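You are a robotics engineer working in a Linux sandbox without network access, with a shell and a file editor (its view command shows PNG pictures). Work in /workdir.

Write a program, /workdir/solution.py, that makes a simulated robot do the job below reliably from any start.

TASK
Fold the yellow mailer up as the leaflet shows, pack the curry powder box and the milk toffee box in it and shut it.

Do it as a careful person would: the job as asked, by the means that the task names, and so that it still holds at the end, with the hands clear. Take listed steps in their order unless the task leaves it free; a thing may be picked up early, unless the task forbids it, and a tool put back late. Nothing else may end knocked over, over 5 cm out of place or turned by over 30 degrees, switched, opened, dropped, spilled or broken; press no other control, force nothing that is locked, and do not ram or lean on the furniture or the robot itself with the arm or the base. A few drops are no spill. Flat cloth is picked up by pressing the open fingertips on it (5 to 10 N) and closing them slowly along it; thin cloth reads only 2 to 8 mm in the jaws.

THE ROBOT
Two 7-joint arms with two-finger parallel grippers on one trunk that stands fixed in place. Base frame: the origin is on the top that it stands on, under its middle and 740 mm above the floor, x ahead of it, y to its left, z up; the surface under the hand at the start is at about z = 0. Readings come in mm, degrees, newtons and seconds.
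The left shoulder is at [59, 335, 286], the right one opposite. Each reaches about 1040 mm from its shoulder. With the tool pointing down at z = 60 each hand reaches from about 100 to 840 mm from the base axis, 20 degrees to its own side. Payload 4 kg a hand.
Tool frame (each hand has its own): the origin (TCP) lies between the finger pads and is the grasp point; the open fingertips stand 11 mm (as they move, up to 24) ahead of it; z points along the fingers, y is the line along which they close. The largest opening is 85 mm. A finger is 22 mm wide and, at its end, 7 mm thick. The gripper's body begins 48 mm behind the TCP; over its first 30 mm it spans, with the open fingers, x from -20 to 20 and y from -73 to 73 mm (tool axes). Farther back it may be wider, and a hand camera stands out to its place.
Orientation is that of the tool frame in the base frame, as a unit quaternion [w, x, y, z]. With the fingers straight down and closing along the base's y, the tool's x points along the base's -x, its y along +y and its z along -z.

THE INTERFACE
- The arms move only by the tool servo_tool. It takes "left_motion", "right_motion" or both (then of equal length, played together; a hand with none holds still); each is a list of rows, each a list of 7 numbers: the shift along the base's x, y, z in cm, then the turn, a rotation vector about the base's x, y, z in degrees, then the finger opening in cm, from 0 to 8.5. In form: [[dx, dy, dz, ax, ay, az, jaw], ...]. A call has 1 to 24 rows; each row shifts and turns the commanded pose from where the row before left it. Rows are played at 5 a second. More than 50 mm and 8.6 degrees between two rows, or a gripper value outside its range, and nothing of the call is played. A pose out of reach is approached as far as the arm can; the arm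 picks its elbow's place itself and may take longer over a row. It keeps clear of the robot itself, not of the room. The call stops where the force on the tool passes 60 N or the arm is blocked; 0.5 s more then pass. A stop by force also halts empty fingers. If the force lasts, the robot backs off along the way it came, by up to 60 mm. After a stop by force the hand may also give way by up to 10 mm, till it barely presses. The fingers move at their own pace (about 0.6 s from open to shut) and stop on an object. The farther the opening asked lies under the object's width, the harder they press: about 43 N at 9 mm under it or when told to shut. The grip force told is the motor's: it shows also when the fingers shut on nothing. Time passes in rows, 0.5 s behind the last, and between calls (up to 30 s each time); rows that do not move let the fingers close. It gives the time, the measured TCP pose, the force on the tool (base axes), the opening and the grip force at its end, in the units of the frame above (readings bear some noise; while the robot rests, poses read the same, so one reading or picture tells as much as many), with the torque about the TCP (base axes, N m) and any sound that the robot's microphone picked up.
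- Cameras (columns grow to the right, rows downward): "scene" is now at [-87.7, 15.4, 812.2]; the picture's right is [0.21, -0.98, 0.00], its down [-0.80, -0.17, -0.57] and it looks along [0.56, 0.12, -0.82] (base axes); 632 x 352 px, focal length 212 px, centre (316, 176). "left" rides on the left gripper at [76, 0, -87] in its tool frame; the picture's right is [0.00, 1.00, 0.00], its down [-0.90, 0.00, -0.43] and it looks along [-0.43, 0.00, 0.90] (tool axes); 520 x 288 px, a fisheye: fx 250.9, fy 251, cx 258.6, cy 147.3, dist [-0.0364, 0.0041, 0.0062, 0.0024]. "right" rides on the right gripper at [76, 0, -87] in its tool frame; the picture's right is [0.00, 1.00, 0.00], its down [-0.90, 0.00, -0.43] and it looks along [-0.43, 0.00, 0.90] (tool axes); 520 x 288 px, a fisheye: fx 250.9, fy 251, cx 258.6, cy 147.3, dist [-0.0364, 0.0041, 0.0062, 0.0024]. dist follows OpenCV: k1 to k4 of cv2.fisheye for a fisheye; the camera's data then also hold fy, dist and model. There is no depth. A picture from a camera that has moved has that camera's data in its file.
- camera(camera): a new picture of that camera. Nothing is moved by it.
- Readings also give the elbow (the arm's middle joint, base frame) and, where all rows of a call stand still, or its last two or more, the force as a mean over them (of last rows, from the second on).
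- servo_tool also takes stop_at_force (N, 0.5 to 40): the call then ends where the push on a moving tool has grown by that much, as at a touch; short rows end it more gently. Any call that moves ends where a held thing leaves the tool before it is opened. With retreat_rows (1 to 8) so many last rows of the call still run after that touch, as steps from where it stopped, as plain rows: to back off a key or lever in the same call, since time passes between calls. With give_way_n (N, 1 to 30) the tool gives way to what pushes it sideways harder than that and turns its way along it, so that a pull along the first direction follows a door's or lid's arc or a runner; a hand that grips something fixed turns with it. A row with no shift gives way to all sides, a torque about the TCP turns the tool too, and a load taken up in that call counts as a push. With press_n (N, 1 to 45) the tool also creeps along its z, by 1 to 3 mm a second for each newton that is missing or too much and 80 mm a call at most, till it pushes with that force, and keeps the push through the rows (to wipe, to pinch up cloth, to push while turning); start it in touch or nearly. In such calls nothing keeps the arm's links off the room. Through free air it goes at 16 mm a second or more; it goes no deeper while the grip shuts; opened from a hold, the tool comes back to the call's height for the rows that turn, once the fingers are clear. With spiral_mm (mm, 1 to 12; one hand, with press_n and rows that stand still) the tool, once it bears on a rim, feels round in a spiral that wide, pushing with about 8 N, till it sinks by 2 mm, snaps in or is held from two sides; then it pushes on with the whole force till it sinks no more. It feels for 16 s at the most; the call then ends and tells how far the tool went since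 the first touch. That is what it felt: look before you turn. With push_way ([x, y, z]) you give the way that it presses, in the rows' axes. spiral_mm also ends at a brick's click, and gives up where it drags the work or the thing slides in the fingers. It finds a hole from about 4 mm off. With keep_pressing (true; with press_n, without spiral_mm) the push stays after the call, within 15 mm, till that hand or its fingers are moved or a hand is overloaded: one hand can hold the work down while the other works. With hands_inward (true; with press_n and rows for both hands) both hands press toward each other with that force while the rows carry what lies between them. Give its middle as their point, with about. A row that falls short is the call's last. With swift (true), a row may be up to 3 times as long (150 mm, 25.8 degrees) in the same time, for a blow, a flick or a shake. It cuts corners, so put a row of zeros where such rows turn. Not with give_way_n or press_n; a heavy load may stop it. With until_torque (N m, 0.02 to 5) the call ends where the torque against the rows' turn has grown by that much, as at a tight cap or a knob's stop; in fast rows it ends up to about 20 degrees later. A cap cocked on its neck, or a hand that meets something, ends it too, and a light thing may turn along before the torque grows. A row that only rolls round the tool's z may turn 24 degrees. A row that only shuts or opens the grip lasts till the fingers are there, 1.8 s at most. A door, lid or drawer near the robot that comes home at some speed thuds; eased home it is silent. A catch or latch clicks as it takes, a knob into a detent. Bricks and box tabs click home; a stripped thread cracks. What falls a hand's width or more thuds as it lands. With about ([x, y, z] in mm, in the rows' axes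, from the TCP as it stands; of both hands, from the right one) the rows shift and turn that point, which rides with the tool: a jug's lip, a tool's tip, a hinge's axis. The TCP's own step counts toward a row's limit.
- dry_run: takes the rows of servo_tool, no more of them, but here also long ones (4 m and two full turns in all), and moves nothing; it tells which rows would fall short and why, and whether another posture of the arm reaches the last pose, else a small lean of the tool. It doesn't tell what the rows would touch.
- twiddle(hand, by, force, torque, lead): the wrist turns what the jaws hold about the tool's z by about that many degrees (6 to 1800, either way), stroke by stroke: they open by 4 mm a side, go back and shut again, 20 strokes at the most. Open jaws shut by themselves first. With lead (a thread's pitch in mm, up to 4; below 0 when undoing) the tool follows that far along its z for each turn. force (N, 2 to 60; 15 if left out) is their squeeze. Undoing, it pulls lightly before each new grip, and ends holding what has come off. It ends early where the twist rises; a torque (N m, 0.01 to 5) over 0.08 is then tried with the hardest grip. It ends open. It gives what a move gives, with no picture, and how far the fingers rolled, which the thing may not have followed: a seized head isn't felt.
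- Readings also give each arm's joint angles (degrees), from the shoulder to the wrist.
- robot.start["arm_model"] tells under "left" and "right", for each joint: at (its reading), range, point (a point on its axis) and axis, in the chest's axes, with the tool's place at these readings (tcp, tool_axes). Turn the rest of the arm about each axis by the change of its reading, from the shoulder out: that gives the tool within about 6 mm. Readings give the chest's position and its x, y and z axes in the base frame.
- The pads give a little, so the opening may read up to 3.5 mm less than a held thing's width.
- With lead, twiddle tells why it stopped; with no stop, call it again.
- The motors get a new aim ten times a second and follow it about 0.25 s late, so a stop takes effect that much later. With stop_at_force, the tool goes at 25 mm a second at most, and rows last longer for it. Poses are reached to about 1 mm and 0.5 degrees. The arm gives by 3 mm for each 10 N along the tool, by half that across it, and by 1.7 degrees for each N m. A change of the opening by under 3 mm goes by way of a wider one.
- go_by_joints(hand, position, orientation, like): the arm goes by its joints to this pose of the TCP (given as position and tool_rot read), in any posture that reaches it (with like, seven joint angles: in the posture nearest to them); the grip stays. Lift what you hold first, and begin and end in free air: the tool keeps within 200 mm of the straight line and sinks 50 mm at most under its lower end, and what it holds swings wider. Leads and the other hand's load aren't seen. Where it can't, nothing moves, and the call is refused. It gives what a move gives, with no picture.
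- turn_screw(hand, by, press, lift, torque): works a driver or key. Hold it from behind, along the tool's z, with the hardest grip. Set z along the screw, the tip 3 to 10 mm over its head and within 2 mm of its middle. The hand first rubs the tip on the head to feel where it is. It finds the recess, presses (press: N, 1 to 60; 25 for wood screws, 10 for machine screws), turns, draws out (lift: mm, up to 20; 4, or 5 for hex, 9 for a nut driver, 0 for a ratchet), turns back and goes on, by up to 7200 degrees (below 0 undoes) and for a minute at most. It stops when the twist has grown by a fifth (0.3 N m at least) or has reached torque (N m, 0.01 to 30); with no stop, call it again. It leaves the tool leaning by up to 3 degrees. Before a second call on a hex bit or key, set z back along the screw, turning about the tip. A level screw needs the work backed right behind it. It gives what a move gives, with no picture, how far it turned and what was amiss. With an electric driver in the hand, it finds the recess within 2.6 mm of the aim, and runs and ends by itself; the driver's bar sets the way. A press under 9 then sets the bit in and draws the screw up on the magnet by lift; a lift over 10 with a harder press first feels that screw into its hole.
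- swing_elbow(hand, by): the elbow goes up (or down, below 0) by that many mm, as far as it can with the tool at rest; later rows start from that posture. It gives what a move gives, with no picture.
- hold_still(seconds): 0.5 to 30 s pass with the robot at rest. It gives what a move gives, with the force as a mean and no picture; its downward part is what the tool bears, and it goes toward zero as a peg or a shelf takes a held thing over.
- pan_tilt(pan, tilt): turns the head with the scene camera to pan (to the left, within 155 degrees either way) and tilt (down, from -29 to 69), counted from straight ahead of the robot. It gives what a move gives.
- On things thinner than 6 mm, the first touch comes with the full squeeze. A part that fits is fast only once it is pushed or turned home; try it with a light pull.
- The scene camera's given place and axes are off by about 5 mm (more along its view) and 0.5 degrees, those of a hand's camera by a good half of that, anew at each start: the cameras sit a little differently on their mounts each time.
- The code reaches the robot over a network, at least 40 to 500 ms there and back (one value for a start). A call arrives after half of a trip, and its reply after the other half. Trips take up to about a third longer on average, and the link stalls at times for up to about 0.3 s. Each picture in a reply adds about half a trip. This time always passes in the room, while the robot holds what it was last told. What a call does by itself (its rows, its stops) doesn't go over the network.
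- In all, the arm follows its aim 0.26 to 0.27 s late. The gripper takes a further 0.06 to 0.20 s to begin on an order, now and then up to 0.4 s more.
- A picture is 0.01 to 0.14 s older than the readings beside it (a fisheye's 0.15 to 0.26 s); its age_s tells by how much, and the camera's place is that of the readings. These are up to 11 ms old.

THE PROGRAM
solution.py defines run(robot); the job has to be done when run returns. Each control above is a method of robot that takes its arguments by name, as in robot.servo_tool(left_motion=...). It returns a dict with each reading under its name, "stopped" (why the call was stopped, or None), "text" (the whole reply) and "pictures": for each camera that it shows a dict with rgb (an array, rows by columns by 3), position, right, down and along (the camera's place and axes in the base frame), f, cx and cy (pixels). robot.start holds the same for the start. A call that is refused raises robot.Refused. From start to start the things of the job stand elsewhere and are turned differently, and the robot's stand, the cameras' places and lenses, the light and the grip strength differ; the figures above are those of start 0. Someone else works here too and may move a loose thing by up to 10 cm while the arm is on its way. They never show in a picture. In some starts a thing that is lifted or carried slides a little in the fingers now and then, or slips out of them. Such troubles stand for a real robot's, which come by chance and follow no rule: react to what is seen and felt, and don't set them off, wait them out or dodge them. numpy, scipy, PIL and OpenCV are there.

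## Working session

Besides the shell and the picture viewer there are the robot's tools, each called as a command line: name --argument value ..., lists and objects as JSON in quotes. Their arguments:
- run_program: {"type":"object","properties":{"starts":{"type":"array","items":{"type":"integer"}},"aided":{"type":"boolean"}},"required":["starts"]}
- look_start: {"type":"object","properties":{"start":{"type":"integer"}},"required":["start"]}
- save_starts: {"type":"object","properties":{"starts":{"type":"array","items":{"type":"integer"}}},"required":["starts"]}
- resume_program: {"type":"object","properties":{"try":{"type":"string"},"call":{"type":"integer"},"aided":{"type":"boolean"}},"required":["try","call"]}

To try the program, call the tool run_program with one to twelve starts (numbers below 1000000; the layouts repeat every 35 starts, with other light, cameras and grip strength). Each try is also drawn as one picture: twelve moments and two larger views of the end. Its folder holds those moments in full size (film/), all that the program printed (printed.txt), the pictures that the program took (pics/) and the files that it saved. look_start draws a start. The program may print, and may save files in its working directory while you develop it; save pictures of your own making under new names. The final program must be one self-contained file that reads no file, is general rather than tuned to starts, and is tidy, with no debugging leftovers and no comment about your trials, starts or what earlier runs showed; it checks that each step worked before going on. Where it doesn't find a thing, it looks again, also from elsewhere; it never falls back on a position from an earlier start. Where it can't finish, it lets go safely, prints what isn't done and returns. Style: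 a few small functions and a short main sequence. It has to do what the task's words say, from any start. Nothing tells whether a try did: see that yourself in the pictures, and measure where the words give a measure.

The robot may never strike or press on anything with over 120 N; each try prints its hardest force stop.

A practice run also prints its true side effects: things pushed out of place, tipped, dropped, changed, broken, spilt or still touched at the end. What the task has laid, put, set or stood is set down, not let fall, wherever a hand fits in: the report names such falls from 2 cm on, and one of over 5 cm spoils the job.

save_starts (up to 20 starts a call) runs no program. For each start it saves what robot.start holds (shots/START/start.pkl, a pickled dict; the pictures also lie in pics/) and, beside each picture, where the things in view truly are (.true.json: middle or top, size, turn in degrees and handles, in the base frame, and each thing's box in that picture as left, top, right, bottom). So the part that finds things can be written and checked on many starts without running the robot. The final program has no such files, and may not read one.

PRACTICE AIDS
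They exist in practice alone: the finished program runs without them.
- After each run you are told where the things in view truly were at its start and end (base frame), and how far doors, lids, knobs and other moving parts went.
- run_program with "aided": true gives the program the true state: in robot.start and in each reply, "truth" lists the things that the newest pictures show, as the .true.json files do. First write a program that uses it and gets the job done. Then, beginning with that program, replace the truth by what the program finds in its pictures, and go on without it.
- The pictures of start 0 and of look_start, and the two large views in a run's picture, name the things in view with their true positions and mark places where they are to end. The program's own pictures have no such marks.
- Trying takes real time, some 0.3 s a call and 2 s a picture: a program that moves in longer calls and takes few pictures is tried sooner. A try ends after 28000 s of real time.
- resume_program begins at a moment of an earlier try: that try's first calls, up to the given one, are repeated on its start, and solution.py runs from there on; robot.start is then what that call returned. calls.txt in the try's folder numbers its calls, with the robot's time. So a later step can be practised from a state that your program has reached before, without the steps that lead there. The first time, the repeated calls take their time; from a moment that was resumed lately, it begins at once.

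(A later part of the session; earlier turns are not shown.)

```bash
cd /workdir && cat src/p5_plan.py src/p6_steps.py
```

```text
# ---------------------------------------------------------------- where to work

PARKED = {hand: np.c_[arm_balls(hand, home(hand))[0], RADII] for hand in HANDS}
ARM_MARGIN = 16  # the robot keeps its arms this far apart
BASE_CORNERS = vec((80, 45, 0), (-80, 45, 0), (80, -45, 0), (-80, -45, 0))
GRID_STEP = vec(20, 20, 15)
GRID = vec(-40, -540, 0) + GRID_STEP * np.moveaxis(np.indices((36, 56, 24)), 0, -1)
NEIGHBOURS = [n for n in itertools.product((-1, 0, 1), repeat=3) if any(n)]
TOO_TIGHT, MOVE_COST = 3000, 120

Station = namedtuple('Station', 'cost place part worker')
Scene = namedtuple('Scene', 'hold strokes')


def shortage(slack):
    return 2 * np.maximum(0, 15 - slack) ** 2


def mirrored(poses, s):
    """Poses laid out for side +1, for side s."""
    return np.array(poses, float) * (s, 1, 1, s, 1, s, 1) + (0, 0, 0, 0, 0, 90 * (1 - s), 0)


class Stroke:
    """The ways, each a row of poses and with its cost, in which a hand can do the same thing."""

    def __init__(self, ways, cost, avoid=None):
        self.ways = ways
        self.keys = ways[:, np.unique(np.linspace(0, ways.shape[1] - 1, 4).round().astype(int))]
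        self.cost = np.array(cost, float)
        if avoid is not None:
            hand = arm_balls('left', self.keys)[0][..., 2:ON_HAND, :]
            self.cost += shortage(np.array([gap(h, RADII[2:ON_HAND], avoid) for h in hand]) + 8).max(-1) / 2

    def own_cost(self, room, hand, place):
        centres, slack, twist = clearance(room, hand, placed(place, self.keys))
        return self.cost + (shortage(slack) + np.maximum(0, np.abs(twist) - 120) ** 2 / 4).max(-1), centres

    def best(self, room, hand, place, others):
        """The way that keeps clear best: its cost, its cost without the other arm, its poses, the arm's balls."""
        own, centres = self.own_cost(room, hand, place)
        few = np.argsort(own)[:50]
        cost = own[few] + shortage(gap(centres[few], RADII, others) - ARM_MARGIN).max(-1)
        i = few[cost.argmin()]
        return cost.min(), own[i], self.ways[i], np.concatenate([np.c_[c, RADII] for c in centres[i]])

    def reach_cost(self, hand, places):
        """A quick lower bound of the cost at many places."""
        wrists = self.keys[..., :3] - (WRIST_TO_TCP + tip_ahead(self.keys[..., 6:])) * tool_axes(self.keys)[2]
        wrists, few = np.unique(wrists.round(), axis=0, return_index=True)
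        shoulder = np.c_[spun(SHOULDER[hand][:2] - places[:, :2], -places[:, 2]), np.full(len(places), 286)]
        reach = np.sqrt(dot(wrists, wrists)[..., None] + dot(shoulder, shoulder) - 2 * wrists @ shoulder.T)
        return shortage(np.minimum(reach - 252, 722 - reach)).max(1).min(0)


def stroke(s, poses, turns=(0,), give=(0, 0), avoid=None):
    """A stroke for side s, whose camera may be turned by turns and whose lean may differ by up to give."""
    steps = [np.arange(-g, g + 1, 10 if g > 15 else 5) for g in give]
    changes = np.array([(0, 0, 0, x, y, t, 0) for t in turns for x in steps[0] for y in steps[1]], float)
    size = norm(changes[:, 3:5] / (np.array(give) + 1))
    return Stroke(mirrored(poses + changes[size <= 1, None], s), 150 * size[size <= 1] ** 2, avoid)


def arrange(room, scenes, worker, place, limit=np.inf):
    """The cost of doing these scenes at a place, and the poses chosen for their holds and strokes."""
    total, ways = 0, []
    for hold, strokes in scenes:
        others = PARKED[OTHER[worker]]
        chosen = [s.best(room, worker, place, others) for s in strokes]
        if hold and total + sum(c[1] for c in chosen) < limit:
            busy = np.concatenate([c[3] for c in chosen]) if chosen else PARKED[worker]
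            _, cost, way, others = hold.best(room, OTHER[worker], place, busy)
            total, ways = total + cost, ways + [way]
            if total < limit:
                chosen = [s.best(room, worker, place, others) for s in strokes]
        total, ways = total + sum(c[0] for c in chosen), ways + [c[2] for c in chosen]
        if total >= limit:
            break
    return total, ways


def card_slack(room, places, points):
    """How much room the card has at each of the places. Flat parts pass under the robot's posts."""
    slack = lookup(room.inside, placed(places[:, None], BASE_CORNERS)).min(-1)
    middle, (c, s) = places * (1, 1, 0), heading(places[:, 2]).T
    axes = np.array([np.c_[c, s, 0 * c], np.c_[-s, c, 0 * c], Z + 0 * middle])
    for point in points:
        field = room.from_things if point[2] < 6 else room.from_all
        slack = np.minimum(slack, lookup(field, middle + np.tensordot(point, axes, 1)))
    return slack


def mover(folds):
    """The hold by which the mailer is slid: a pinch of its front wall, or fingertips on the flat blank."""
    if folds['front'] < 50:
        return stroke(1, [at(0, 10, 3, jaw=70)], range(0, 360, 45))
    return stroke(1, [at(0, -51.5, 30)], (0, 180), (20, 0))


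def spread_costs(room, place, folds):
    """A grid of places, and what it costs to slide the mailer from place to each of them."""
    start = np.rint((place - GRID[0, 0, 0]) / GRID_STEP).astype(int) % GRID.shape[:3]
    places = GRID + place - GRID[tuple(start)]
    slack = np.full(GRID.shape[:3], -99.0)
    slack[1:-1, 1:-1] = card_slack(room, places[1:-1, 1:-1].reshape(-1, 3), card_rim(folds)).reshape(34, 54, 24)
    free = slack > min(0, slack[tuple(start)]) - 6
    holds = [mover(folds).ways[:, 0].mean(0) * (1, 1, 1, 0, 0, 0, 1) + at(0, 0, 0, camera=turned) for turned in (0, 180)]
    hand_slack = [clearance(room, hand, placed(places[free], hold))[1] for hand in HANDS for hold in holds]
    toll = np.full(slack.shape, np.inf)
    toll[free] = 1 + (shortage(slack[free] - 5) + shortage(np.max(hand_slack, 0))) / 100
    cost, old = np.full(slack.shape, np.inf), None
    cost[tuple(start)] = 0
    while not np.array_equal(cost, old):
        old = cost
        for n in NEIGHBOURS:
            cost = np.minimum(cost, np.roll(cost, n, (0, 1, 2)) + toll * norm(n * vec(7, 7, 12)))
    return places, cost


def find_path(room, start, goal, folds):
    """The places through which to slide the mailer."""
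    places, cost = spread_costs(room, goal, folds)
    off = norm(places[..., :2] - start[:2]) + 2 * np.abs(wrap(places[..., 2] - start[2]))
    nodes = [np.unravel_index(np.argmin(cost + 50 * off), cost.shape)]
    while cost[nodes[-1]] > 0:
        around = [tuple(np.add(nodes[-1], n) % cost.shape) for n in NEIGHBOURS]
        nodes.append(min(around, key=cost.__getitem__))
    path = np.array([start, *(places[node] for node in nodes[1:]), goal][:max(2, len(nodes))])
    path[:, 2] = np.degrees(np.unwrap(np.radians(path[:, 2])))
    return path


def find_station(room, place, folds, layouts, hands):
    """The cheapest place to slide the mailer to, part to work on and hand to do it."""
    best = Station(TOO_TIGHT, None, None, None)
    for (part, (scenes, swept)), worker in itertools.product(layouts.items(), hands):
        cost = shortage(card_slack(room, place[None], swept)[0]) + arrange(room, scenes, worker, place, best.cost)[0]
        if cost < best.cost:
            best = Station(cost, place, part, worker)
    if best.cost < MOVE_COST + 50:
        return best
    places, travel = spread_costs(room, place, folds)
    places, travel = places[travel < np.inf], travel[travel < np.inf]
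    travel += MOVE_COST
    bounds = {}
    for part, (scenes, swept) in layouts.items():
        standing = travel + shortage(card_slack(room, places, swept))
        for worker in hands:
            jobs = [(s, worker) for scene in scenes for s in scene.strokes]
            jobs += [(scene.hold, OTHER[worker]) for scene in scenes if scene.hold]
            bounds[part, worker] = standing, standing + sum(s.reach_cost(hand, places) for s, hand in jobs)
    off = (places - place) / GRID_STEP
    wanted = (np.rint(off[:, :2]) % 2 == 0).all(-1)
    for _ in range(3):
        queue = [(bound[i], standing[i], i, key) for key, (standing, bound) in bounds.items()
                 for i in np.flatnonzero(wanted & (bound < best.cost))]
        for bound, standing, i, (part, worker) in sorted(queue, key=lambda item: item[0]):
            if bound < best.cost:
                cost = standing + arrange(room, layouts[part][0], worker, places[i], best.cost - standing)[0]
                if cost < best.cost:
                    best = Station(cost, places[i], part, worker)
        if best.place is None:
            raise Trouble('there is no place on the table with room for the hands')
        wanted = (norm(places[:, :2] - best.place[:2]) < 30) & (np.abs(wrap(places[:, 2] - best.place[2])) < 20)
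        bounds = {(best.part, best.worker): bounds[best.part, best.worker]}
    return best


# ---------------------------------------------------------------- the folds
# Each step has a layout (its scenes, and the points that the card sweeps through) and a function that does it.

UP = at(0, 0, 1)
ANY_WAY = range(0, 360, 45)


def swept(folds, *changes):
    return np.unique(np.concatenate([card_rim({**folds, **change}) for change in ({}, *changes)]).round(), axis=0)


def with_jaw(pose, jaw):
    """The pose with another opening and the TCP where it is."""
    tcp, R = tcp_of(pose)
    return np.r_[tcp + tip_ahead(jaw) * R[:, 2], pose[3:6], jaw]


def behind_wall(angle, toward):
    """y and z of a fingertip that pushes the front (toward -1) or back wall to this angle."""
    y, z = spun(vec(48, -8), angle)
    return toward * (51.5 + y), HALF + z


def base_hold(s, folds, x, y=0, *changes):
    standing = np.concatenate([card_balls({**folds, **change}) for change in ({}, *changes)])
    return stroke(s, [at(x, y, 3)], ANY_WAY, (30, 30), standing)


def hold_down(hand, hold):
    """Pin the card to the table, then see where it has come to lie."""
    hand.travel(hold[0] + 14 * UP)
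    if not hand.touch(30):
        raise Trouble('the card was not felt under the fingers')
    for force in (15, 30):
        hand.press(force, keep_pressing=True)
    hand.busy = True
    hand.job.look(hand.other)


def pinch_front(hand, pose):
    """Take the front wall between the fingers; pose is where they are with the wall upright."""
    astride = with_jaw(pose, 50) + at(0, -40 * np.cos(np.radians(hand.job.folds['front'])), 0)
    hand.travel(astride + 45 * UP)
    hand.move(astride, *[pose] * 3)
    hand.check_grip('the front wall')
    hand.busy = True


def pry(hand, start, outward, force, radius, height):
    """Raise a flat flap on an arc: shut fingers push against its cut edge and lift it by friction."""
    hand.travel(start + 7 * UP)
    if hand.touch(11) or hand.force()[2] > 2:
        hand.shift(np.clip((hand.force()[2] - 4) / 4, -1.2, 2) * Z)
    else:
        hand.move(start)
    floor = hand.pose()[2]
    for _ in range(9):
        missing = force - hand.force() @ (outward - 0.4 * Z)
        if missing < force / 5:
            break
        hand.shift(-outward * np.clip(missing / 2.4, 0.7, 3.5))
    else:
        raise Trouble('the edge of the card was not felt')
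    for i in range(24):
        risen = hand.pose()[2] - floor
        angle = np.arcsin(min(1, (risen + 3) / radius)) * (i > 0)
        out, up = np.cos(angle) * outward + np.sin(angle) * Z, np.cos(angle) * Z - np.sin(angle) * outward
        if risen > height or i > 1 and hand.force() @ out < 1:
            break
        hand.shift(6 * up - out * np.clip((force - hand.force() @ out) / 3, -2, 3) * (i > 0))
    hand.shift(30 * outward + 7 * Z)
    if risen < 0.6 * height:
        raise Trouble('the edge of the card slipped off the fingers')


def front_layout(s, folds):
    edge = stroke(s, [at(25, -131, 1, camera=90), at(25, -90, 45, camera=90)], (0, 180))
    push = [at(25, -130, 6, 0, -20), at(25, -112, 8, 0, -20)]
    push += [at(25, *behind_wall(a, -1), 0, -20 if a < 60 else -10) for a in (35, 55, 80, 105, 125, 138, 148, 156)]
    hold = stroke(s, [at(-10, 22, 3, 0, 10)], ANY_WAY, (30, 30))
    return [Scene(hold, [edge, stroke(s, push, (0, 180), (30, 10))])], swept(folds, {'front': 90})


def fold_front(job, s, hand, hold, edge, push):
    hold_down(hand.other, hold)
    if job.folds['front'] < 20:
        pry(hand, edge[0], -Y, 16, 61.5, 40)
        job.folds['front'] = 29
    hand.travel(push[0])
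    hand.move(*push[1:], step=10)
    hand.shift(vec(0, -30, 45))
    job.folds['front'] = 75


def lid_layout(s, folds):
    edge = stroke(s, [at(0, 284, 1, camera=90), at(0, 250, 90, camera=90)], (0, 180))
    scoop = [at(0, y, z, 0, 25, jaw=50) for y, z in ((257, 16), (239, 16), (223, 38), (199, 75), (162, 113))]
    pull = stroke(s, scoop + [at(0, 172, 105, 0, 25), at(0, 55, 172, 0, 5)], (0, 180), (10, 0))
    states = [{'back': 15, 'lid': 36}, {'back': 45, 'lid': 20}, {'back': 82, 'lid': 12}]
    return [Scene(base_hold(s, folds, 55, 8, states[2]), [edge, pull])], swept(folds, *states)


def lift_lid(job, s, hand, hold, edge, pull):
    """Get the lid's far edge between the fingers and pull it up, keeping it taut so that the back wall follows."""
    hold_down(hand.other, hold)
    if job.folds['back'] + job.folds['lid'] < 6:
        pry(hand, edge[0], Y, 12, 140, 85)
        job.folds['lid'] = 8
    hand.travel(pull[0])
    hand.move(*pull[1:5], *[pull[5]] * 4, step=12)
    hand.check_grip('the lid')
    pose, hinge = pull[5].copy(), vec(51.5, HALF)
    radius, angle = norm(pose[1:3] - hinge), bearing(pose[1:3] - hinge)
    while angle < 88 and radius < 210:
        tension = -hand.force()[1:] @ heading(angle)
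        radius += np.clip((10 - tension) / 3, -2, 4 if tension < 3 else 2)
        angle += 3 if tension < 6 else 6
        pose[1:3], pose[4] = hinge + radius * heading(angle), min(25, 98 - angle)
        hand.move(pose, step=8)
    hand.grip(30)
    hand.shift(vec(0, 20, 45))
    job.folds.update(back=34, lid=16)


def back_layout(s, folds):
    states = [{'back': angle} for angle in (60, 85, 115, 140)]
    push = [at(35, y, z, 0, 25) for y, z in ((250, 14), (140, 14), (115, 20))]
    push += [at(35, *behind_wall(a, 1), 0, 25 if a < 100 else 15) for a in (55, 70, 90, 110, 125, 135, 143, 149)]
    hold = base_hold(s, folds, 122, -10, *states)
    return [Scene(hold, [stroke(s, push, (0, 90, 180), (30, 10))])], swept(folds, *states)


def fold_back(job, s, hand, hold, push):
    hold_down(hand.other, hold)
    hand.travel(push[0])
    hand.move(push[1], step=25)
    hand.move(*push[2:], step=10)
    hand.move(push[6], push[3], push[3] + at(0, 60, 20))
    job.folds.update(back=70, lid=16)


def ear_layout(ear, folds):
    name, s = ear
    if name == 'front ear':
        path = [at(122, -108, 25, 0, -25), at(122, -62, 25, 0, -25), at(117, -40, 25, 0, -25), at(105, -25, 25, 0, -20),
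                at(91, -21, 25, 0, -12), at(75, -24, 26), at(60, -36, 27)]
        push = stroke(s, np.array(path) + at(0, 0, 0, camera=270), give=(10, 0), avoid=card_balls(folds, LID))
    else:
        path = [at(130, 115, 25, 25, 0, 55), at(126, 90, 25, 25, -5, 55), at(122, 68, 25, 22, -15, 45),
                at(112, 42, 25, 15, -20, 20), at(92, 28, 25, 5, -20), at(70, 32, 25, 0, -20), at(57, 48, 25, 0, -20)]
        push = stroke(s, np.array(path) + at(0, 0, 0, camera=270), give=(10, 5), avoid=card_balls(folds, LID))
    return [Scene(base_hold(s, folds, -35), [push])], swept(folds, {'back': 55}, {'back': 90})


def fold_ear(job, ear, hand, hold, push):
    hold_down(hand.other, hold)
    hand.travel(push[0])
    hand.move(*push[1:], step=10)
    hand.shift(vec(0, 20 if ear[0] == 'front ear' else -15, 0))
    hand.shift(vec(10 * ear[1], 0, 55))
    job.folds[ear] = 80


def on_flap(outer, inner):
    """The pose of a pinch on the inner wall of side +1, with the walls' directions at these angles to the table."""
    x, z = (88.3, HALF) + 61.1 * heading(outer) + 6.6 * heading(0.38 * outer + 0.62 * inner) \
        + (28 - 0.6 * min(15, outer)) * heading(inner)
    return at(x, -5, z, 90 - inner, 0, 270)


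def side_layout(s, folds):
    edge = stroke(s, [at(233, -25, 1), at(207, -25, 48)], (0, 180))
    scoop = [at(x, -5, z, 25, 0, 270, 50) for x, z in ((212, 16), (186, 16), (167, 34))]
    lift = [on_flap(a, np.interp(a, (3, 45, 87), (65, 80, 100))) for a in (3, 15, 30, 45, 60, 72, 80, 87)]
    states = [{('outer', s): angle, ('inner', s): 25} for angle in (10, 45, 90)]
    return [Scene(base_hold(s, folds, -35), [edge, stroke(s, scoop + lift)])], swept(folds, *states)


def raise_side(job, s, hand, hold, edge, lift):
    hold_down(hand.other, hold)
    if job.folds['inner', s] < 9:
        pry(hand, edge[0], s * X, 8, 63, 46)
        job.folds['inner', s] = 13
    hand.travel(lift[0])
    hand.move(*lift[1:3], step=10)
    hand.grip(0, 4)
    hand.check_grip('the side flap')
    hand.move(*lift[3:], lift[-3], step=10)
    hand.grip(30)
    hand.shift(40 * Z)
    job.folds.update({('outer', s): 42, ('inner', s): 18})


def straddling(x, z, jaw, lean):
    """The pose astride side +1 that has the tip of the inner finger at x and z."""
    dx, dz = (jaw / 2 + 3.5) * heading(-lean)
    return at(x + dx, -3, z + dz, lean, -6, 270, jaw)


def locked(folds, s):
    return folds['outer', s] > 80 and folds['top', s] + folds['inner', s] > 165


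def roll_layout(s, folds):
    over = [straddling(x, z, 55, 25) for x, z in ((190, 75), (145, 80), (108, 98), (72, 107), (58, 98), (51, 83))]
    over += [straddling(*p) for p in ((50, 72, 50, 25), (52, 62, 42, 20), (53, 52, 38, 14), (56, 44, 35, 7), (62, 35, 29, 0))]
    lock = [at(80, 10, 33, 0, -20, 270, 32), *(at(x, 26, 28, 0, -37, 270, jaw) for x, jaw in ((80, 32), (83, 22), (85, 14)))]
    strokes = [stroke(s, over), stroke(s, lock)]
    points = swept(folds, {('outer', s): 90})
    if locked(folds, -s):
        return [Scene(base_hold(s, folds, -35), strokes)], points
    draw = stroke(s, [at(-90, 2, 85, jaw=85)], (0, 180), (15, 0), card_balls(folds, LID))
    brace = [at(-x, 2, z, 0, -2, 270, jaw) for x, z, jaw in ((91, 85, 36), (91, 17, 36), (87, 17, 15), (84, 17, 2), (84, -2, 2))]
    return [Scene(stroke(s, brace), strokes), Scene(draw, [])], points


def brace_ears(job, hand, draw, brace):
    """Make front and back wall stand upright by their far ears: draw these together, pinch their ends, pull down."""
    job.look(hand)
    hand.travel(draw[0])
    hand.touch(35, 4)
    start = hand.target()
    hand.move(*[with_jaw(start + (3 * t ** 0.5 - 1.5) * UP, 85 - 55 * t) for t in np.repeat((0.2, 0.4, 0.6, 0.8, 1), 2)])
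    hand.shift(30 * Z)
    job.folds.update(front=max(76, job.folds['front']), back=max(72, job.folds['back']))
    job.look(hand)
    hand.travel(brace[0])
    hand.move(*brace[1:3], *[brace[3]] * 4)
    hand.check_grip('the ears')
    hand.move(brace[4], step=4)
    hand.grip(0, 2)
    hand.busy = True
    job.folds.update(front=90, back=83)
    job.look(hand.other)
    if min(job.folds['front'], job.folds['back']) < 78:
        raise Trouble('the walls did not come upright')


def roll_side(job, s, hand, hold, over, lock, draw=None):
    """Roll the inner wall over the ears, then squeeze the double wall and press on it till the tab drops in."""
    if draw is None:
        hold_down(hand.other, hold)
    else:
        brace_ears(job, hand.other, draw, hold)
    hand.travel(over[0])
    hand.move(over[1], step=15)
    job.folds.update({('outer', s): 51, ('top', s): 30, ('inner', s): 75})
    if hand.move(*over[2:], step=8, stop_at_force=25):
        raise Trouble('the inner wall jammed')
    hand.move(*lock)
    hand.grip(4)
    hand.grip(12)
    hand.touch(20, 8)
    for jaw in (12, 3, 11, 3, 14):
        hand.press(25, jaw, 6)
        if 'click' in job.reading['text']:
            break
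    hand.shift(5 * Z)
    hand.grip(24)
    hand.shift(vec(0, -40, 70))
    job.folds.update({('outer', s): 90, ('top', s): 82, ('inner', s): 97, ('front ear', s): 90, ('back ear', s): 90})


def on_panel(folds, name, x, y, z=0):
    """Where a point of the flat blank is with these folds."""
    R, shift = panel_frames(folds)[name]
    return R @ vec(x, y, z) + shift


def front_hold(s, folds):
    return stroke(s, [at(-45, -51.5, 40, -15)], (0, 180), (20, 0), card_balls(folds, LID))


def wing_layout(s, folds):
    path = [at(*on_panel({**folds, ('wing', 1): angle}, ('wing', 1), 110, 140, -12), *20 * heading(90 - angle),
               min(30, 90 - angle)) for angle in (-20, 10, 35, 60, 85, 110, 135, 160)]
    push = stroke(s, path, (-30, 0, 30), (10, 5), card_balls(folds, LID[:2]))
    return [Scene(front_hold(s, folds), [push])], swept(folds)


def bend_wing(job, s, hand, hold, push):
    pinch_front(hand.other, hold[0])
    job.look(hand)
    hand.travel(push[0])
    hand.move(*push[1:], *push[-2:2:-1], step=10)
    hand.shift(vec(15 * s, 0, 80))
    job.folds['wing', s] = 88


def tuck_layout(s, folds):
    def pinch(lid, tuck, grip):
        state = {**folds, 'lid': lid, 'tuck': tuck}
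        R = panel_frames(state)['tuck'][0] @ turn(90 * X) @ grip
        return pose_of(on_panel(state, 'tuck', 0, 237) - tip_ahead(0) * R[:, 2], R, 0)

    rest, swung = folds['lid'], 60 - folds['back']
    states = [*np.linspace((rest, folds['tuck']), (swung, 95), 7), (swung + 15, 75), (rest - 5, 55)]
    grips = [(aside, camera) for aside in (-30, -15, 0, 15, 30) for camera in (0, 180)]
    ways = np.array([[pinch(*state, turn(aside * Y) @ turn(camera * Z)) for state in states] for aside, camera in grips])
    ways[..., 5] = np.unwrap(ways[..., 5], period=360)
    bend = Stroke(ways, [aside ** 2 / 10 for aside, _ in grips])
    return [Scene(front_hold(s, folds), [bend])], swept(folds, {'lid': swung})


def bend_tuck(job, s, hand, hold, bend):
    pinch_front(hand.other, hold[0])
    job.look(hand)
    hand.travel(with_jaw(backed(bend[0], 45), 40))
    hand.move(with_jaw(bend[0], 40), *[bend[0]] * 4)
    hand.check_grip('the tuck flap')
    hand.move(*bend[1:], step=10)
    hand.grip(30)
    hand.move(backed(hand.target(), 50))
    job.folds.update(tuck=53, lid=job.folds['lid'] - 10)


def backed(pose, by):
    """The pose drawn back along the fingers."""
    return pose - np.r_[by * tool_axes(pose)[2], 0, 0, 0, 0]


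def over_ridge(folds, rise, tuck, on_lid, on_tuck, loose=0):
    """The pose with one fingertip on the lid and one on the tuck flap, so far from their crease."""
    state = {**folds, 'lid': 180 - rise - folds['back'], 'tuck': tuck}
    back, front = on_panel(state, 'lid', 0, 212 - on_lid, -HALF - loose), on_panel(state, 'tuck', 0, 212 + on_tuck, -HALF)
    return at(*(back + front) / 2, 0, -bearing((back - front)[1:]), 0, norm(back - front))


def shut_layout(s, folds):
    rise = 180 - folds['back'] - folds['lid']
    path = [over_ridge(folds, rise, 72, 14, 42, 12)]
    path += [over_ridge(folds, *key) for key in ((78, 76, 14, 42), (65, 86, 24, 40), (50, 98, 36, 39), (38, 108, 46, 38),
                                                 (31, 110, 52, 38), (25, 110, 55, 36), (15, 102, 58, 22), (7, 95, 58, 8))]
    close = stroke(s, [backed(path[0], 45)] + path, (0, 180), (10, 0))
    return [Scene(None, [close, stroke(s, [at(0, -25, 80)], ANY_WAY, (20, 20))])], swept(folds)


def shut_lid(job, s, hand, close, press):
    """Bring the lid down with one finger while the other keeps the tuck flap folded, till that is inside."""
    hand.travel(close[0])
    job.folds.update(lid=180 - job.folds['back'], tuck=88)
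    if hand.move(*close[1:], step=8, stop_at_force=15):
        raise Trouble('the lid jammed')
    hand.touch(10, 10)
    hand.shift(20 * Z)
    hand.travel(press[0])
    hand.touch(25, 12)
    hand.shift(30 * Z)
```

```bash
cd /workdir && cat src/p7_job.py src/p8_main.py src/dev.py
```

```text
# ---------------------------------------------------------------- the goods

def pick_stroke(good, place, upright=False):
    """The ways to take a good lying at place, in the base frame; askew or leaning ones cost more."""
    options = [(turned, askew, lean, aside) for turned in (0, 180)
               for askew in ((0,) if upright else range(-24, 25, 8))
               for lean in ((0,) if upright else range(-50, 51, 10)) for aside in ((0,) if upright else (-6, 0, 6))]
    poses = [at(0, 0, 2 + abs(lean) / 6 + abs(aside) / 2, *spun(vec(lean, aside), askew), turned + askew, good.width)
             for turned, askew, lean, aside in options]
    ways = [[with_jaw(pose, 85), pose + 40 * UP] for pose in poses]
    return Stroke(placed(place, ways), [askew ** 2 / 3 + lean ** 2 / 15 + aside ** 2 * 3 for _, askew, lean, aside in options])


def best_pick(job, good, place, upright=False):
    """The cost, the hand and the pose, in the base frame, of the best way to take a good lying at place."""
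    ways = pick_stroke(good, place, upright)
    options = [(ways.best(job.room, hand, ORIGIN, PARKED[OTHER[hand]]), hand) for hand in HANDS]
    (cost, _, way, _), hand = min(options, key=lambda option: option[0][0])
    return cost, job.hands[hand], with_jaw(way[0], good.width)


def pick_up(job, good, upright=False):
    """Take a good from the table. Gives the hand and its pose, in the base frame, at the grasp."""
    for _ in range(4):
        cost, hand, pose = best_pick(job, good, job.goods[good], upright)
        if cost > TOO_TIGHT:
            raise Trouble(f'the {good.name} is out of reach')
        hand.other.park()
        hand.travel(placed(inverse(job.place), with_jaw(pose, 85) + 70 * UP))
        if job.find_good(good, hand) > 15:
            continue
        _, hand, pose = best_pick(job, good, job.goods[good], upright)
        local = placed(inverse(job.place), pose)
        hand.travel(with_jaw(local, 85) + 30 * UP)
        hand.move(with_jaw(local, 85), step=10, stop_at_force=10)
        hand.grip(good.width - 12, 5)
        hand.shift(30 * Z)
        hand.loaded = abs(hand.read('opening') - good.width) < 6
        if hand.loaded:
            return hand, pose
        hand.shift(-28 * Z, step=10, stop_at_force=5)
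        hand.grip(85)
        hand.shift(40 * Z)
    raise Trouble(f'the {good.name} could not be picked up')


def set_down(hand, good, pose, depth):
    """Lower a held good from depth above pose till it stands, and let go."""
    hand.travel(np.r_[pose[:6], hand.jaw] + depth * UP)
    if hand.read('opening') < good.width - 6:
        hand.loaded = False
        raise Trouble(f'the {good.name} slipped out of the fingers')
    hand.touch(depth + 6, 4)
    if hand.pose()[2] > pose[2] + 8:
        raise Trouble(f'the {good.name} did not go down')
    hand.grip(good.width + 12, 4)
    hand.loaded = False
    hand.shift((depth + 10) * Z)


def put_aside(job, good, zone):
    """Move a good to a spot clear of the zone's points, where a hand can take it straight from above."""
    hand, pose = pick_up(job, good)
    room, spots = job.room, GROUND[::3, ::3].reshape(-1, 3)
    spots = spots[(lookup(room.inside, spots) > 70) & (lookup(room.from_things, spots) > 70)]
    taken = [np.r_[place[:2], 0] for other, place in job.goods.items() if other != good]
    apart = gap(spots[:, None], 0, np.c_[np.r_[zone, taken] * (1, 1, 0), np.zeros(len(zone) + len(taken))])
    cost = norm(spots[:, :2] - pose[:2]) / 4 + np.maximum(0, 200 - apart) + shortage(apart - 90)
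    there = np.c_[spots[:, :2], np.tile(pose[2:], (len(spots), 1))]
    upright = [there * (1, 1, 1, 0, 0, 1, 1) + at(0, 0, 0, camera=turned) for turned in (0, 180)]
    cost += shortage(clearance(room, hand.name, there)[1] - 10)
    cost += shortage(np.max([clearance(room, hand.name, poses)[1] for poses in upright], 0) - 10)
    job.goods[good] = there[cost.argmin(), [0, 1, 5]]
    set_down(hand, good, placed(inverse(job.place), there[cost.argmin()]), 25)


def pack_layout(good, folds):
    strokes = [stroke(1, [at(good.set_at, 3, z, camera=270, jaw=good.width) for z in (85, 5)])]
    if good.pushed_to:
        strokes += [stroke(1, [at(x - good.width / 2 - 7, 3, 10, camera=270) for x in (good.set_at - 8, good.pushed_to)])]
    return [Scene(None, strokes)], swept(folds)


def pack_good(job, good, hand, place, nudge=None):
    """Set a good down across the box, as near its side as the hand fits in, and push it on to make room."""
    pick_up(job, good, upright=True)
    set_down(hand, good, place[1], 75)
    del job.goods[good]
    if nudge is not None:
        hand.travel(nudge[0] + 40 * UP)
        hand.move(nudge[0], nudge[1], step=10, stop_at_force=8)
        hand.shift(vec(-5, 0, 70))


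# ---------------------------------------------------------------- the job

class Job:
    """The robot, and what is known of the room, the mailer and the goods."""

    def __init__(self, robot):
        self.robot, self.reading = robot, robot.start
        self.place, self.folds, self.goods = ORIGIN, dict.fromkeys(CREASES, 0.0), {}
        everywhere = np.ones(GROUND.shape[:2], bool)
        self.room = Room(everywhere, TALL * everywhere)
        self.hands = {name: Hand(self, name) for name in HANDS}

    def view(self, hand, target=(0, 10, 20), distance=190):
        """Bring a hand's camera over the mailer."""
        ways = stroke(1, [at(0, 0, 0, 0, -15, jaw=85)], ANY_WAY, (40, 30))
        ways = Stroke(ways.ways + np.pad(target - distance * tool_axes(ways.ways)[2], ((0, 0), (0, 0), (0, 4))),
                      ways.cost, card_balls(self.folds))
        if not hand.other.busy:
            hand.other.park()
        hand.travel(ways.best(self.room, hand.name, self.place, hand.other.balls())[2][0])

    def slide(self, path):
        """Move the mailer along the first part of path, as far as one hold allows."""
        flat, holds = self.folds['front'] < 50, mover(self.folds)
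        path = path[:5] if flat else path
        cost = np.array([[holds.own_cost(self.room, hand, place)[0] for place in path] for hand in HANDS])
        cost = np.maximum.accumulate(cost, 1)[:, 1:] - 100 * np.arange(len(path) - 1)[:, None]
        index, last, way = np.unravel_index(cost.argmin(), cost.shape)
        hand, hold, path = self.hands[HANDS[index]], holds.ways[way, 0], path[:last + 2]
        hand.other.park()
        if flat:
            lead = (path[-1] - path[0]) * FLAT_SLIP / 2
            start, end = placed(inverse(self.place), placed([path[0] - lead, path[-1] + lead], hold))
            hand.travel(start + 14 * UP)
            hand.touch(30)
            hand.press(12, rows=2)
            end[2] = hand.pose()[2]
            hand.move(end, step=10, press_n=12, push_way=DOWN)
        else:
            pinch_front(hand, hold)
            hand.move(*placed(inverse(self.place), placed(path[1:], hold)), step=20)
            hand.grip(50)
        self.place, hand.busy = path[-1], False
        hand.shift(50 * Z)
        self.look(hand)

    def clear_goods(self, zone):
        for good, place in list(self.goods.items()):
            if norm(zone[:, :2] - place[:2]).min() < 80:
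                put_aside(self, good, zone)

    def settle(self, layout, parts, hands):
        """Bring the mailer to where one of the parts can be worked on. Gives that part, the hand and its poses."""
        layouts = {part: layout(part, self.folds) for part in parts}
        _, goal, part, worker = find_station(self.room, self.place, self.folds, layouts, hands)
        scenes, points = layouts[part]
        ways = arrange(self.room, scenes, worker, goal)[1]
        needed = placed(goal, np.r_[points[points[:, 2] < 30], np.concatenate(ways)[:, :3]])
        for _ in range(15):
            if norm(goal[:2] - self.place[:2]) < 12 and abs(wrap(goal[2] - self.place[2])) < 5:
                self.clear_goods(needed)
                return part, self.hands[worker], arrange(self.room, layout(part, self.folds)[0], worker, self.place)[1]
            path, rim = find_path(self.room, self.place, goal, self.folds), card_rim(self.folds)
            self.clear_goods(np.concatenate([needed, *(placed(place, rim[rim[:, 2] < 30]) for place in path)]))
            self.slide(path)
        raise Trouble('the mailer would not move to where there is room')

    def let_go(self):
        """Take the hands off the card."""
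        for hand in self.hands.values():
            if hand.read('opening') > 1.5 and hand.jaw < hand.read('opening') and not hand.loaded:
                hand.grip(min(85, hand.read('opening') + 24))
            if hand.busy or hand.pose()[2] < 70:
                hand.shift(6 * Z)
                hand.shift(max(20, 85 - hand.pose()[2]) * Z)
            hand.busy = False

    def do(self, name, layout, act, parts, done, hands=HANDS):
        """Do a step on each of the parts, and again where it is not seen to have worked."""
        for _ in range(len(parts) + 3):
            left = [part for part in parts if not done(self.folds, part)]
            if not left:
                return
            part, hand, ways = self.settle(layout, left, hands)
            try:
                act(self, part, hand, *ways)
            except Trouble as trouble:
                print(f'{name}: {trouble}')
            self.let_go()
            self.look(hand)
        if not all(done(self.folds, part) for part in parts):
            raise Trouble(f'{name} did not work')


def build_box(job):
    job.do('folding the front wall', front_layout, fold_front, SIDES, lambda f, s: f['front'] > 60)
    job.do('lifting the lid', lid_layout, lift_lid, SIDES, lambda f, s: f['back'] > 22)
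    job.do('folding the back wall', back_layout, fold_back, SIDES, lambda f, s: f['back'] > 60)
    ears = [(name, s) for name in ('front ear', 'back ear') for s in SIDES]
    job.do('folding the ears', ear_layout, fold_ear, ears, lambda f, ear: f[ear] > 65)
    for count in (1, 2):
        sides = [s for s in SIDES if not locked(job.folds, s)]
        job.do('raising a side', side_layout, raise_side, sides, lambda f, _: any(f['outer', s] > 28 for s in sides))
        job.do('locking a side', roll_layout, roll_side, [max(sides, key=lambda s: job.folds['outer', s])], locked)


def pack(job):
    for good in list(job.goods):
        if best_pick(job, good, job.goods[good], upright=True)[0] > 200:
            put_aside(job, good, placed(job.place, card_rim(job.folds)))
        hand = best_pick(job, good, job.goods[good], upright=True)[1]
        job.do(f'packing the {good.name}', pack_layout, pack_good, [good], lambda f, g: g not in job.goods, [hand.name])


def shut(job):
    job.do('bending the wings', wing_layout, bend_wing, SIDES, lambda f, s: f['wing', s] > 80)
    job.do('bending the tuck flap', tuck_layout, bend_tuck, SIDES, lambda f, s: f['tuck'] > 42)
    job.do('shutting the lid', shut_layout, shut_lid, [1], lambda f, s: f['back'] + f['lid'] > 172)


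def run(robot):
    job = Job(robot)
    try:
        job.survey()
        build_box(job)
        pack(job)
        shut(job)
    except Trouble as trouble:
        print('Not finished:', trouble)
    job.let_go()
    for hand in job.hands.values():
        hand.park()


# ================================================================ DEV ONLY
import pickle, sys, time, traceback, builtins
np.set_printoptions(precision=0, suppress=True, linewidth=200)
_log = open('log.txt', 'w')
def print(*a): _log.write(' '.join(' '.join(map(str, a)).split()).replace('[ ', '[').replace('. ', ' ').replace('.]', ']') + '\n'); _log.flush()
TN = {'front wall': 'front', 'back wall': 'back', 'lid': 'lid', 'tuck flap': 'tuck'}
for _s, _w in ((1, 'right'), (-1, 'left')):
    TN.update({f'{_w} {a}': (b, _s) for a, b in (('front ear', 'front ear'), ('back ear', 'back ear'), ('outer wall', 'outer'), ('wall top', 'top'), ('inner wall', 'inner'), ('lid wing', 'wing'))})
def short(k): return {'front': 'F', 'back': 'B', 'lid': 'L', 'tuck': 'T'}[k] if isinstance(k, str) else ''.join(w[0] for w in k[0].split()) + '+-'[k[1] < 0]
class Spy:
    def __init__(s, r):
        s.r = r; s.start = r.start; s.n = 0; s.T = {}; s.shown = {}; s.job = None; s.seen = {}; s.note(r.start); s.lastm = None
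    def note(s, r):
        s.seen = {t['name']: t for t in r.get('truth', [])}; s.T.update(s.seen)
    def tfolds(s, seen=None):
        return {TN[n[14:]]: t['now'] for n, t in (s.seen if seen is None else seen).items() if n[14:] in TN and n.startswith('yellow') and 'now' in t}
    def tplace(s, n='yellow mailer'):
        m = s.T[n]; return vec(*m['centre'][:2], m['yaw'])
    def __getattr__(s, name):
        f = getattr(s.r, name)
        if not callable(f) or name == 'Refused': return f
        def call(**kw):
            r = f(**kw); s.n += 1; s.note(r)
            if name == 'camera': return r
            fr = sys._getframe(1); names = []
            while fr and len(names) < 6: names.append(fr.f_code.co_name); fr = fr.f_back
            names = [n for n in names if n not in ('move', 'shift', '<lambda>', 'call')]
            j = s.job; old = j.reading; j.reading = r
            o = f"{s.n} {names[0]}"
            for h in HANDS:
                if h + '_motion' in kw or kw.get('hand') == h:
                    H = j.hands[h]; jw = H.jaw; H.jaw = min(85, float(H.read('opening'))); p = H.pose(); H.jaw = jw
                    o += f" {h[0].upper()}{p[:3]}" + (f"{np.r_[p[3:5], wrap(p[5])]}" if names[0] == 'travel' else f" f{H.force()}") + (f" j{p[6]:.1f}" if .5 < p[6] < 84 else '')
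            j.reading = old; ch = ''
            for k, v in s.tfolds().items():
                if abs(v - s.shown.get(k, 0)) > 2: s.shown[k] = v; ch += f' {short(k)}={v:.0f}'
            m = s.seen.get('yellow mailer')
            if m:
                e = placed(inverse(j.place), vec(*m['centre'])); e = np.r_[e[:2], wrap(m['yaw'] - j.place[2]), m['tilt']]
                if s.lastm is None or np.abs(e - s.lastm).max() > 1.6: ch += f' m{e}'; s.lastm = e
            if ch or names[0] not in ('travel', 'pry', 'lift_lid', 'press', 'raise_elbow') or VERBOSE or 'stopped in' in r['text'] and 'limit' in r['text']: print(o, '|' + ch)
            for l in r['text'].split('\n'):
                if l.strip() and not l.startswith(('time:', 'left_', 'right_', 'chest', 'head pan', 'left joints', 'right joints', 'stops so far', 'hardest')) and 'as much as was asked' not in l and 'touch' not in l[:40] and 'left the tool' not in l and name != 'swing_elbow': print('   >>', l[:150])
            return r
        return call
VERBOSE = False
def pack_pic(p): return dict(p, rgb=cv2.imencode('.png', p['rgb'])[1])
def true_look(job, hand, **kw):
    job.view(hand, **kw); spy = job.robot; pics = {}; seen = {}
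    for c in ('scene', hand.name):
        pics[c] = pack_pic(spy.camera(camera=c)['pictures'][c]); seen.update(spy.seen)
    pickle.dump(dict(pics=pics, place=job.place, folds=dict(job.folds), tplace=spy.tplace(), tfolds=spy.tfolds(seen), tilt=spy.T['yellow mailer']['tilt'], balls={h: H.balls() for h, H in job.hands.items()}, poses={h: H.measured() for h, H in job.hands.items()}, goods={g.name: spy.tplace(g.name) for g in GOODS if g.name in spy.T}), open(f'look{spy.n:03d}.pkl', 'wb'))
    if 'yellow mailer' in seen: job.place = spy.tplace()
    job.folds.update(spy.tfolds(seen)); spy.lastm = np.zeros(4)
    print(spy.n, 'LOOK', job.place, ' '.join(f'{short(k)}={v:.0f}' for k, v in job.folds.items() if abs(v) > 3))
def true_good(job, good, hand):
    spy = job.robot; p = spy.camera(camera=hand.name)['pictures'][hand.name]; new = spy.tplace(good.name); d = norm(new[:2] - job.goods[good][:2])
    pickle.dump(dict(pics={hand.name: pack_pic(p)}, good=good.name, tplace=new), open(f'good{spy.n:03d}.pkl', 'wb')); job.goods[good] = new; return d
def true_survey(job):
    spy = job.robot
    for h in job.hands.values(): h.park()
    pics = [with_colours(spy.start['pictures']['scene'], 'scene')]
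    for pan in (-55, 55, 0):
        spy.pan_tilt(pan=pan, tilt=58); pics.append(with_colours(spy.camera(camera='scene')['pictures']['scene'], 'scene'))
    for c in HANDS: pics.append(with_colours(spy.camera(camera=c)['pictures'][c], c))
    job.place = spy.tplace(); job.goods = {g: spy.tplace(g.name) for g in GOODS}
    pickle.dump(dict(pics=[{k: v for k, v in pack_pic(p).items() if k not in ('red', 'yellow', 'bright')} for p in pics], tplace=job.place, goods={g.name: p for g, p in job.goods.items()}), open('survey.pkl', 'wb'))
    job.room = map_room(pics, job.goods.values())
if TRUTH: Job.look, Job.find_good, Job.survey = true_look, true_good, true_survey
_do, _settle = Job.do, Job.settle
def do(job, name, *a, **k):
    job.stage += 1
    if job.stage < job.skip_to: return
    print(f'=== {job.stage} {name}'); _do(job, name, *a, **k)
def settle(job, layout, parts, hands):
    save(job); t = time.process_time(); out = _settle(job, layout, parts, hands); save(job)
    print(f'{job.robot.n} AT', job.place, out[0] if not isinstance(out[0], Good) else '', out[1].name, *[w[0][3:6] for w in out[2]], f't={job.reading["time"]:.0f} cpu={time.process_time()-t:.0f}'); return out
def save(job):
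    pickle.dump(dict(n=job.robot.n, stage=job.stage, place=job.place, folds=job.folds, goods={g.name: p for g, p in job.goods.items()}, room=(job.room.table, job.room.heights), jaws={h: H.jaw for h, H in job.hands.items()}, T=job.robot.T, mounts=getattr(job, 'mounts', None)), open(f'state{job.robot.n:03d}.pkl', 'wb'))
Job.do, Job.settle = do, settle
_init, _run = Job.__init__, run
def init(job, robot):
    _init(job, robot); robot.job = job; job.stage = job.skip_to = 0
    if RESUME:
        S = pickle.load(open(RESUME, 'rb')); robot.n = S['n']; robot.T = {**S['T'], **robot.T}; job.skip_to = S['stage']
        job.place, job.folds, job.room = S['place'], S['folds'], Room(*S['room']); job.goods = {g: S['goods'][g.name] for g in GOODS if g.name in S['goods']}; robot.shown = dict(job.folds)
        if S['mounts'] is not None: job.mounts = S['mounts']
        for h, H in job.hands.items(): H.jaw = S['jaws'][h]
        job.survey = lambda: None
Job.__init__ = init
def run(robot):
    try: _run(Spy(robot))
    except Exception: _log.write(traceback.format_exc()); _log.flush()
    print('END cpu', round(time.process_time()))
```

```bash
cd /workdir && ls runs | tail -8; for s in 24 25; do echo "---- $s"; cat runs/065_start$s/log.txt | cut -c1-200 | tail -45; done
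```

```text
064_start0
064_start19
064_start24
064_start25
065_start12
065_start19
065_start24
065_start25
---- 24
84 slide L[-1 -51 85] f[0 0 0] j50.1 | m[-3 1 0 0]
87 LOOK [204 61 -161] F=72
87 AT [204 61 -161] -1 right [-10 -10 -135] [0 0 90] [0 25 180] t=202 cpu=4
90 touch L[-54 8 6] f[1 -1 2] |
91 grip L[-54 8 5] f[1 -2 16] |
92 grip L[-54 9 5] f[1 -3 31] |
97 LOOK [204 61 -161] F=72
>> right hand out of reach, approached as far as the arm can: row 10 (row 10: the arm would meet the other arm; short by 17.0 mm and 6.0 degrees)
Traceback (most recent call last):
  File "solution.py", line 1360, in run
    try: _run(Spy(robot))
         ~~~~^^^^^^^^^^^^
  File "solution.py", line 1258, in run
    build_box(job)
    ~~~~~~~~~^^^^^
  File "solution.py", line 1230, in build_box
    job.do('lifting the lid', lid_layout, lift_lid, SIDES, lambda f, s: f['back'] > 22)
    ~~~~~~^^^^^^^^^^^^^^^^^^^^^^^^^^^^^^^^^^^^^^^^^^^^^^^^^^^^^^^^^^^^^^^^^^^^^^^^^^^^^
  File "solution.py", line 1342, in do
    print(f'=== {job.stage} {name}'); _do(job, name, *a, **k)
                                      ~~~^^^^^^^^^^^^^^^^^^^^
  File "solution.py", line 1219, in do
    act(self, part, hand, *ways)
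    ~~~^^^^^^^^^^^^^^^^^^^^^^^^^
  File "solution.py", line 796, in lift_lid
    pry(hand, edge[0], Y, 12, 140, 85)
    ~~~^^^^^^^^^^^^^^^^^^^^^^^^^^^^^^^
  File "solution.py", line 740, in pry
    hand.travel(start + 7 * UP)
    ~~~~~~~~~~~^^^^^^^^^^^^^^^^
  File "solution.py", line 485, in travel
    self.move(*vias)
    ~~~~~~~~~^^^^^^^
  File "solution.py", line 442, in move
    self.job.reading = self.job.robot.servo_tool(**{self.name + '_motion': self.motion(rows[:24])}, **options)
                       ~~~~~~~~~~~~~~~~~~~~~~~~~^^^^^^^^^^^^^^^^^^^^^^^^^^^^^^^^^^^^^^^^^^^^^^^^^^^^^^^^^^^^^^
  File "solution.py", line 1291, in call
    r = f(**kw); s.n += 1; s.note(r)
Refused: row 1 steps farther than a row can; nothing moved
END cpu 12
---- 25
  File "solution.py", line 1360, in run
    try: _run(Spy(robot))
         ~~~~^^^^^^^^^^^^
  File "solution.py", line 1258, in run
    build_box(job)
    ~~~~~~~~~^^^^^
  File "solution.py", line 1229, in build_box
    job.do('folding the front wall', front_layout, fold_front, SIDES, lambda f, s: f['front'] > 60)
    ~~~~~~^^^^^^^^^^^^^^^^^^^^^^^^^^^^^^^^^^^^^^^^^^^^^^^^^^^^^^^^^^^^^^^^^^^^^^^^^^^^^^^^^^^^^^^^^
  File "solution.py", line 1342, in do
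    print(f'=== {job.stage} {name}'); _do(job, name, *a, **k)
                                      ~~~^^^^^^^^^^^^^^^^^^^^
  File "solution.py", line 1217, in do
    part, hand, ways = self.settle(layout, left, hands)
                       ~~~~~~~~~~~^^^^^^^^^^^^^^^^^^^^^
  File "solution.py", line 1344, in settle
    save(job); t = time.process_time(); out = _settle(job, layout, parts, hands); save(job)
                                              ~~~~~~~^^^^^^^^^^^^^^^^^^^^^^^^^^^
  File "solution.py", line 1194, in settle
    self.clear_goods(needed)
    ~~~~~~~~~~~~~~~~^^^^^^^^
  File "solution.py", line 1183, in clear_goods
    put_aside(self, good, zone)
    ~~~~~~~~~^^^^^^^^^^^^^^^^^^
  File "solution.py", line 1113, in put_aside
    set_down(hand, good, placed(inverse(job.place), there[cost.argmin()]), 25)
    ~~~~~~~~^^^^^^^^^^^^^^^^^^^^^^^^^^^^^^^^^^^^^^^^^^^^^^^^^^^^^^^^^^^^^^^^^^
  File "solution.py", line 1088, in set_down
    hand.travel(np.r_[pose[:6], hand.jaw] + depth * UP)
    ~~~~~~~~~~~^^^^^^^^^^^^^^^^^^^^^^^^^^^^^^^^^^^^^^^^
  File "solution.py", line 485, in travel
    self.move(*vias)
    ~~~~~~~~~^^^^^^^
  File "solution.py", line 442, in move
    self.job.reading = self.job.robot.servo_tool(**{self.name + '_motion': self.motion(rows[:24])}, **options)
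                       ~~~~~~~~~~~~~~~~~~~~~~~~~^^^^^^^^^^^^^^^^^^^^^^^^^^^^^^^^^^^^^^^^^^^^^^^^^^^^^^^^^^^^^^
  File "solution.py", line 1291, in call
    r = f(**kw); s.n += 1; s.note(r)
    return self._answer()
           ~~~~~~~~~~~~^^
Refused: row 1 steps farther than a row can; nothing moved
END cpu 14
```

```bash
cd /workdir && for s in 12 19; do echo "---- $s"; cat runs/065_start$s/log.txt | cut -c1-220 | head -75; done
```

```text
---- 12
1 travel L[150 680 336][0 -0 75] | m[466 427 -174 0]
5 true_survey |
7 true_survey |
9 true_survey |
=== 1 folding the front wall
12 AT [466 427 -174] -1 left [20 20 0] [0 0 90] [0 -20 180] t=16 cpu=0
13 travel R[171 418 377][12 12 -100] | m[0 0 0 0]
15 touch R[11 20 8] f[1 -0 2] |
16 grip R[9 19 6] f[3 4 13] | m[-1 -2 0 0]
17 grip R[8 16 6] f[7 9 30] | m[-3 -5 0 0]
20 LOOK [468 432 -174]
23 touch L[-27 -130 -0] f[0 0 1] |
31 pry L[-27 -123 5] f[-2 -14 -0] | F=5
32 pry L[-27 -122 11] f[-1 -15 0] | F=10
33 pry L[-27 -121 18] f[-2 -15 1] | F=17
34 pry L[-27 -118 25] f[-2 -16 2] | F=24
35 pry L[-28 -115 31] f[-1 -16 4] | F=30
36 pry L[-28 -112 37] f[-2 -15 6] | F=36
37 pry L[-28 -107 42] f[0 -14 8] | F=43
38 pry L[-27 -126 43] f[-0 -0 0] | F=16
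40 fold_front L[-26 -16 34] f[3 -6 9] | F=141 fe-=-10 fe+=-10 m[-2 0 0 0]
41 fold_front L[-25 -41 74] f[2 -0 -0] | F=71 fe-=0 fe+=0
42 let_go R[9 21 7] f[2 4 23] |
43 let_go R[11 27 62] f[-0 -1 0] | m[1 3 0 0]
48 LOOK [467 429 -174] F=71
=== 2 lifting the lid
56 pick_up R[274 182 12] f[0 1 0] |
57 grip R[274 181 2] f[1 -0 3] j48.2 |
58 pick_up R[273 182 31] f[-0 -0 0] j48.2 |
60 touch R[388 270 2] f[-0 0 1] j48.2 |
61 grip R[388 270 5] f[0 0 -0] j60.1 |
62 set_down R[388 270 41] f[0 -1 1] j60.1 |
67 pinch_front L[0 -50 29] f[2 -1 5] j2.8 | F=90
68 slide L[171 -0 29] f[-1 1 0] j2.8 | m[121 -13 105 0]
69 grip L[171 2 32] f[1 -1 0] j50.1 | F=71
70 slide L[-0 -52 81] f[-0 1 -0] j50.1 | m[-0 -1 0 0]
74 LOOK [346 429 -69] F=71
74 AT [346 429 -69] 1 left [10 -10 225] [0 0 90] [0 25 0] t=162 cpu=8
>> right hand out of reach, approached as far as the arm can: row 11 (row 11: the arm would meet the other arm; short by 38.0 mm and 6.0 degrees)
>> right hand out of reach, approached as far as the arm can: row 1 (row 1: the arm would meet the other arm; short by 38.0 mm and 6.0 degrees)
lifting the lid: the right hand did not get where it should
79 grip L[1 -40 203] f[-1 -1 1] |
80 let_go R[81 -7 48] f[1 0 0] |
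81 let_go R[85 -8 70] f[2 3 -12] |
86 LOOK [346 429 -69] F=71
86 AT [346 429 -69] 1 left [10 -10 225] [0 0 90] [0 25 0] t=192 cpu=0
>> right hand out of reach, approached as far as the arm can: row 11 (row 11: the arm would meet the other arm; short by 16.0 mm and 3.0 degrees)
>> right hand out of reach, approached as far as the arm can: row 1 (row 1: the arm would meet the other arm; short by 17.0 mm and 3.0 degrees)
lifting the lid: the right hand did not get where it should
91 let_go R[71 5 28] f[4 4 -2] |
92 let_go R[71 6 28] f[4 3 -2] |
>> right hand out of reach, approached as far as the arm can: row 1 (row 1: the arm would meet the other arm; short by 29.0 mm and 0.0 degrees)
98 LOOK [346 429 -69] F=71
98 AT [346 429 -69] 1 left [10 -10 225] [0 0 90] [0 25 0] t=218 cpu=0
>> right hand out of reach, approached as far as the arm can: row 11 (row 11: the arm would meet the other arm; short by 19.0 mm and 3.0 degrees)
>> right hand out of reach, approached as far as the arm can: row 1 (row 1: the arm would meet the other arm; short by 20.0 mm and 4.0 degrees)
lifting the lid: the right hand did not get where it should
103 let_go R[70 4 30] f[5 4 -4] |
104 let_go R[70 4 30] f[5 4 -2] |
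>> right hand out of reach, approached as far as the arm can: row 1 (row 1: the arm would meet the other arm; short by 27.0 mm and 0.0 degrees)
110 LOOK [346 429 -69] F=71
110 AT [346 429 -69] 1 left [10 -10 225] [0 0 90] [0 25 0] t=244 cpu=0
>> right hand out of reach, approached as far as the arm can: row 11 (row 11: the arm would meet the other arm; short by 15.0 mm and 2.0 degrees)
>> right hand out of reach, approached as far as the arm can: row 1 (row 1: the arm would meet the other arm; short by 17.0 mm and 3.0 degrees)
lifting the lid: the right hand did not get where it should
115 let_go R[71 4 28] f[4 4 -2] |
116 let_go R[71 4 28] f[4 4 -3] |
>> right hand out of reach, approached as far as the arm can: row 1 (row 1: the arm would meet the other arm; short by 28.0 mm and 0.0 degrees)
123 LOOK [346 429 -69] F=71
123 AT [346 429 -69] 1 left [10 -10 225] [0 0 90] [0 25 0] t=274 cpu=0
>> right hand out of reach, approached as far as the arm can: row 11 (row 11: the arm would meet the other arm; short by 39.0 mm and 6.0 degrees)
>> right hand out of reach, approached as far as the arm can: row 1 (row 1: the arm would meet the other arm; short by 38.0 mm and 7.0 degrees)
lifting the lid: the right hand did not get where it should
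128 grip L[0 -39 204] f[-1 -1 0] |
129 let_go R[79 -7 48] f[2 1 -0] |
---- 19
1 travel L[150 680 335][-0 0 75] | m[83 163 -78 0]
5 true_survey |
7 true_survey |
9 true_survey |
=== 1 folding the front wall
13 travel R[111 -10 169][0 0 135] j70.5 | m[0 0 0 0]
16 touch R[-6 3 3] f[1 0 2] j70.5 |
17 grip R[-7 3 3] f[2 -2 12] j71.4 |
18 slide R[4 19 3] f[-1 2 2] j70.4 | m[1 4 -2 0]
>> stopped in row 11 (right hand): the arm was blocked (arm near the robot's body); the commanded pose is now the measured one
Not finished: the right arm was stopped: stopped in row 11 (right hand): the arm was blocked (arm near the robot's body); the commanded pose is now the measured one
19 grip L[-492 173 335] f[0 1 -0] |
20 grip R[5 18 7] f[0 -0 -0] |
21 let_go R[5 18 13] f[-1 0 -0] |
22 let_go R[5 18 85] f[0 1 -0] |
END cpu 20
```

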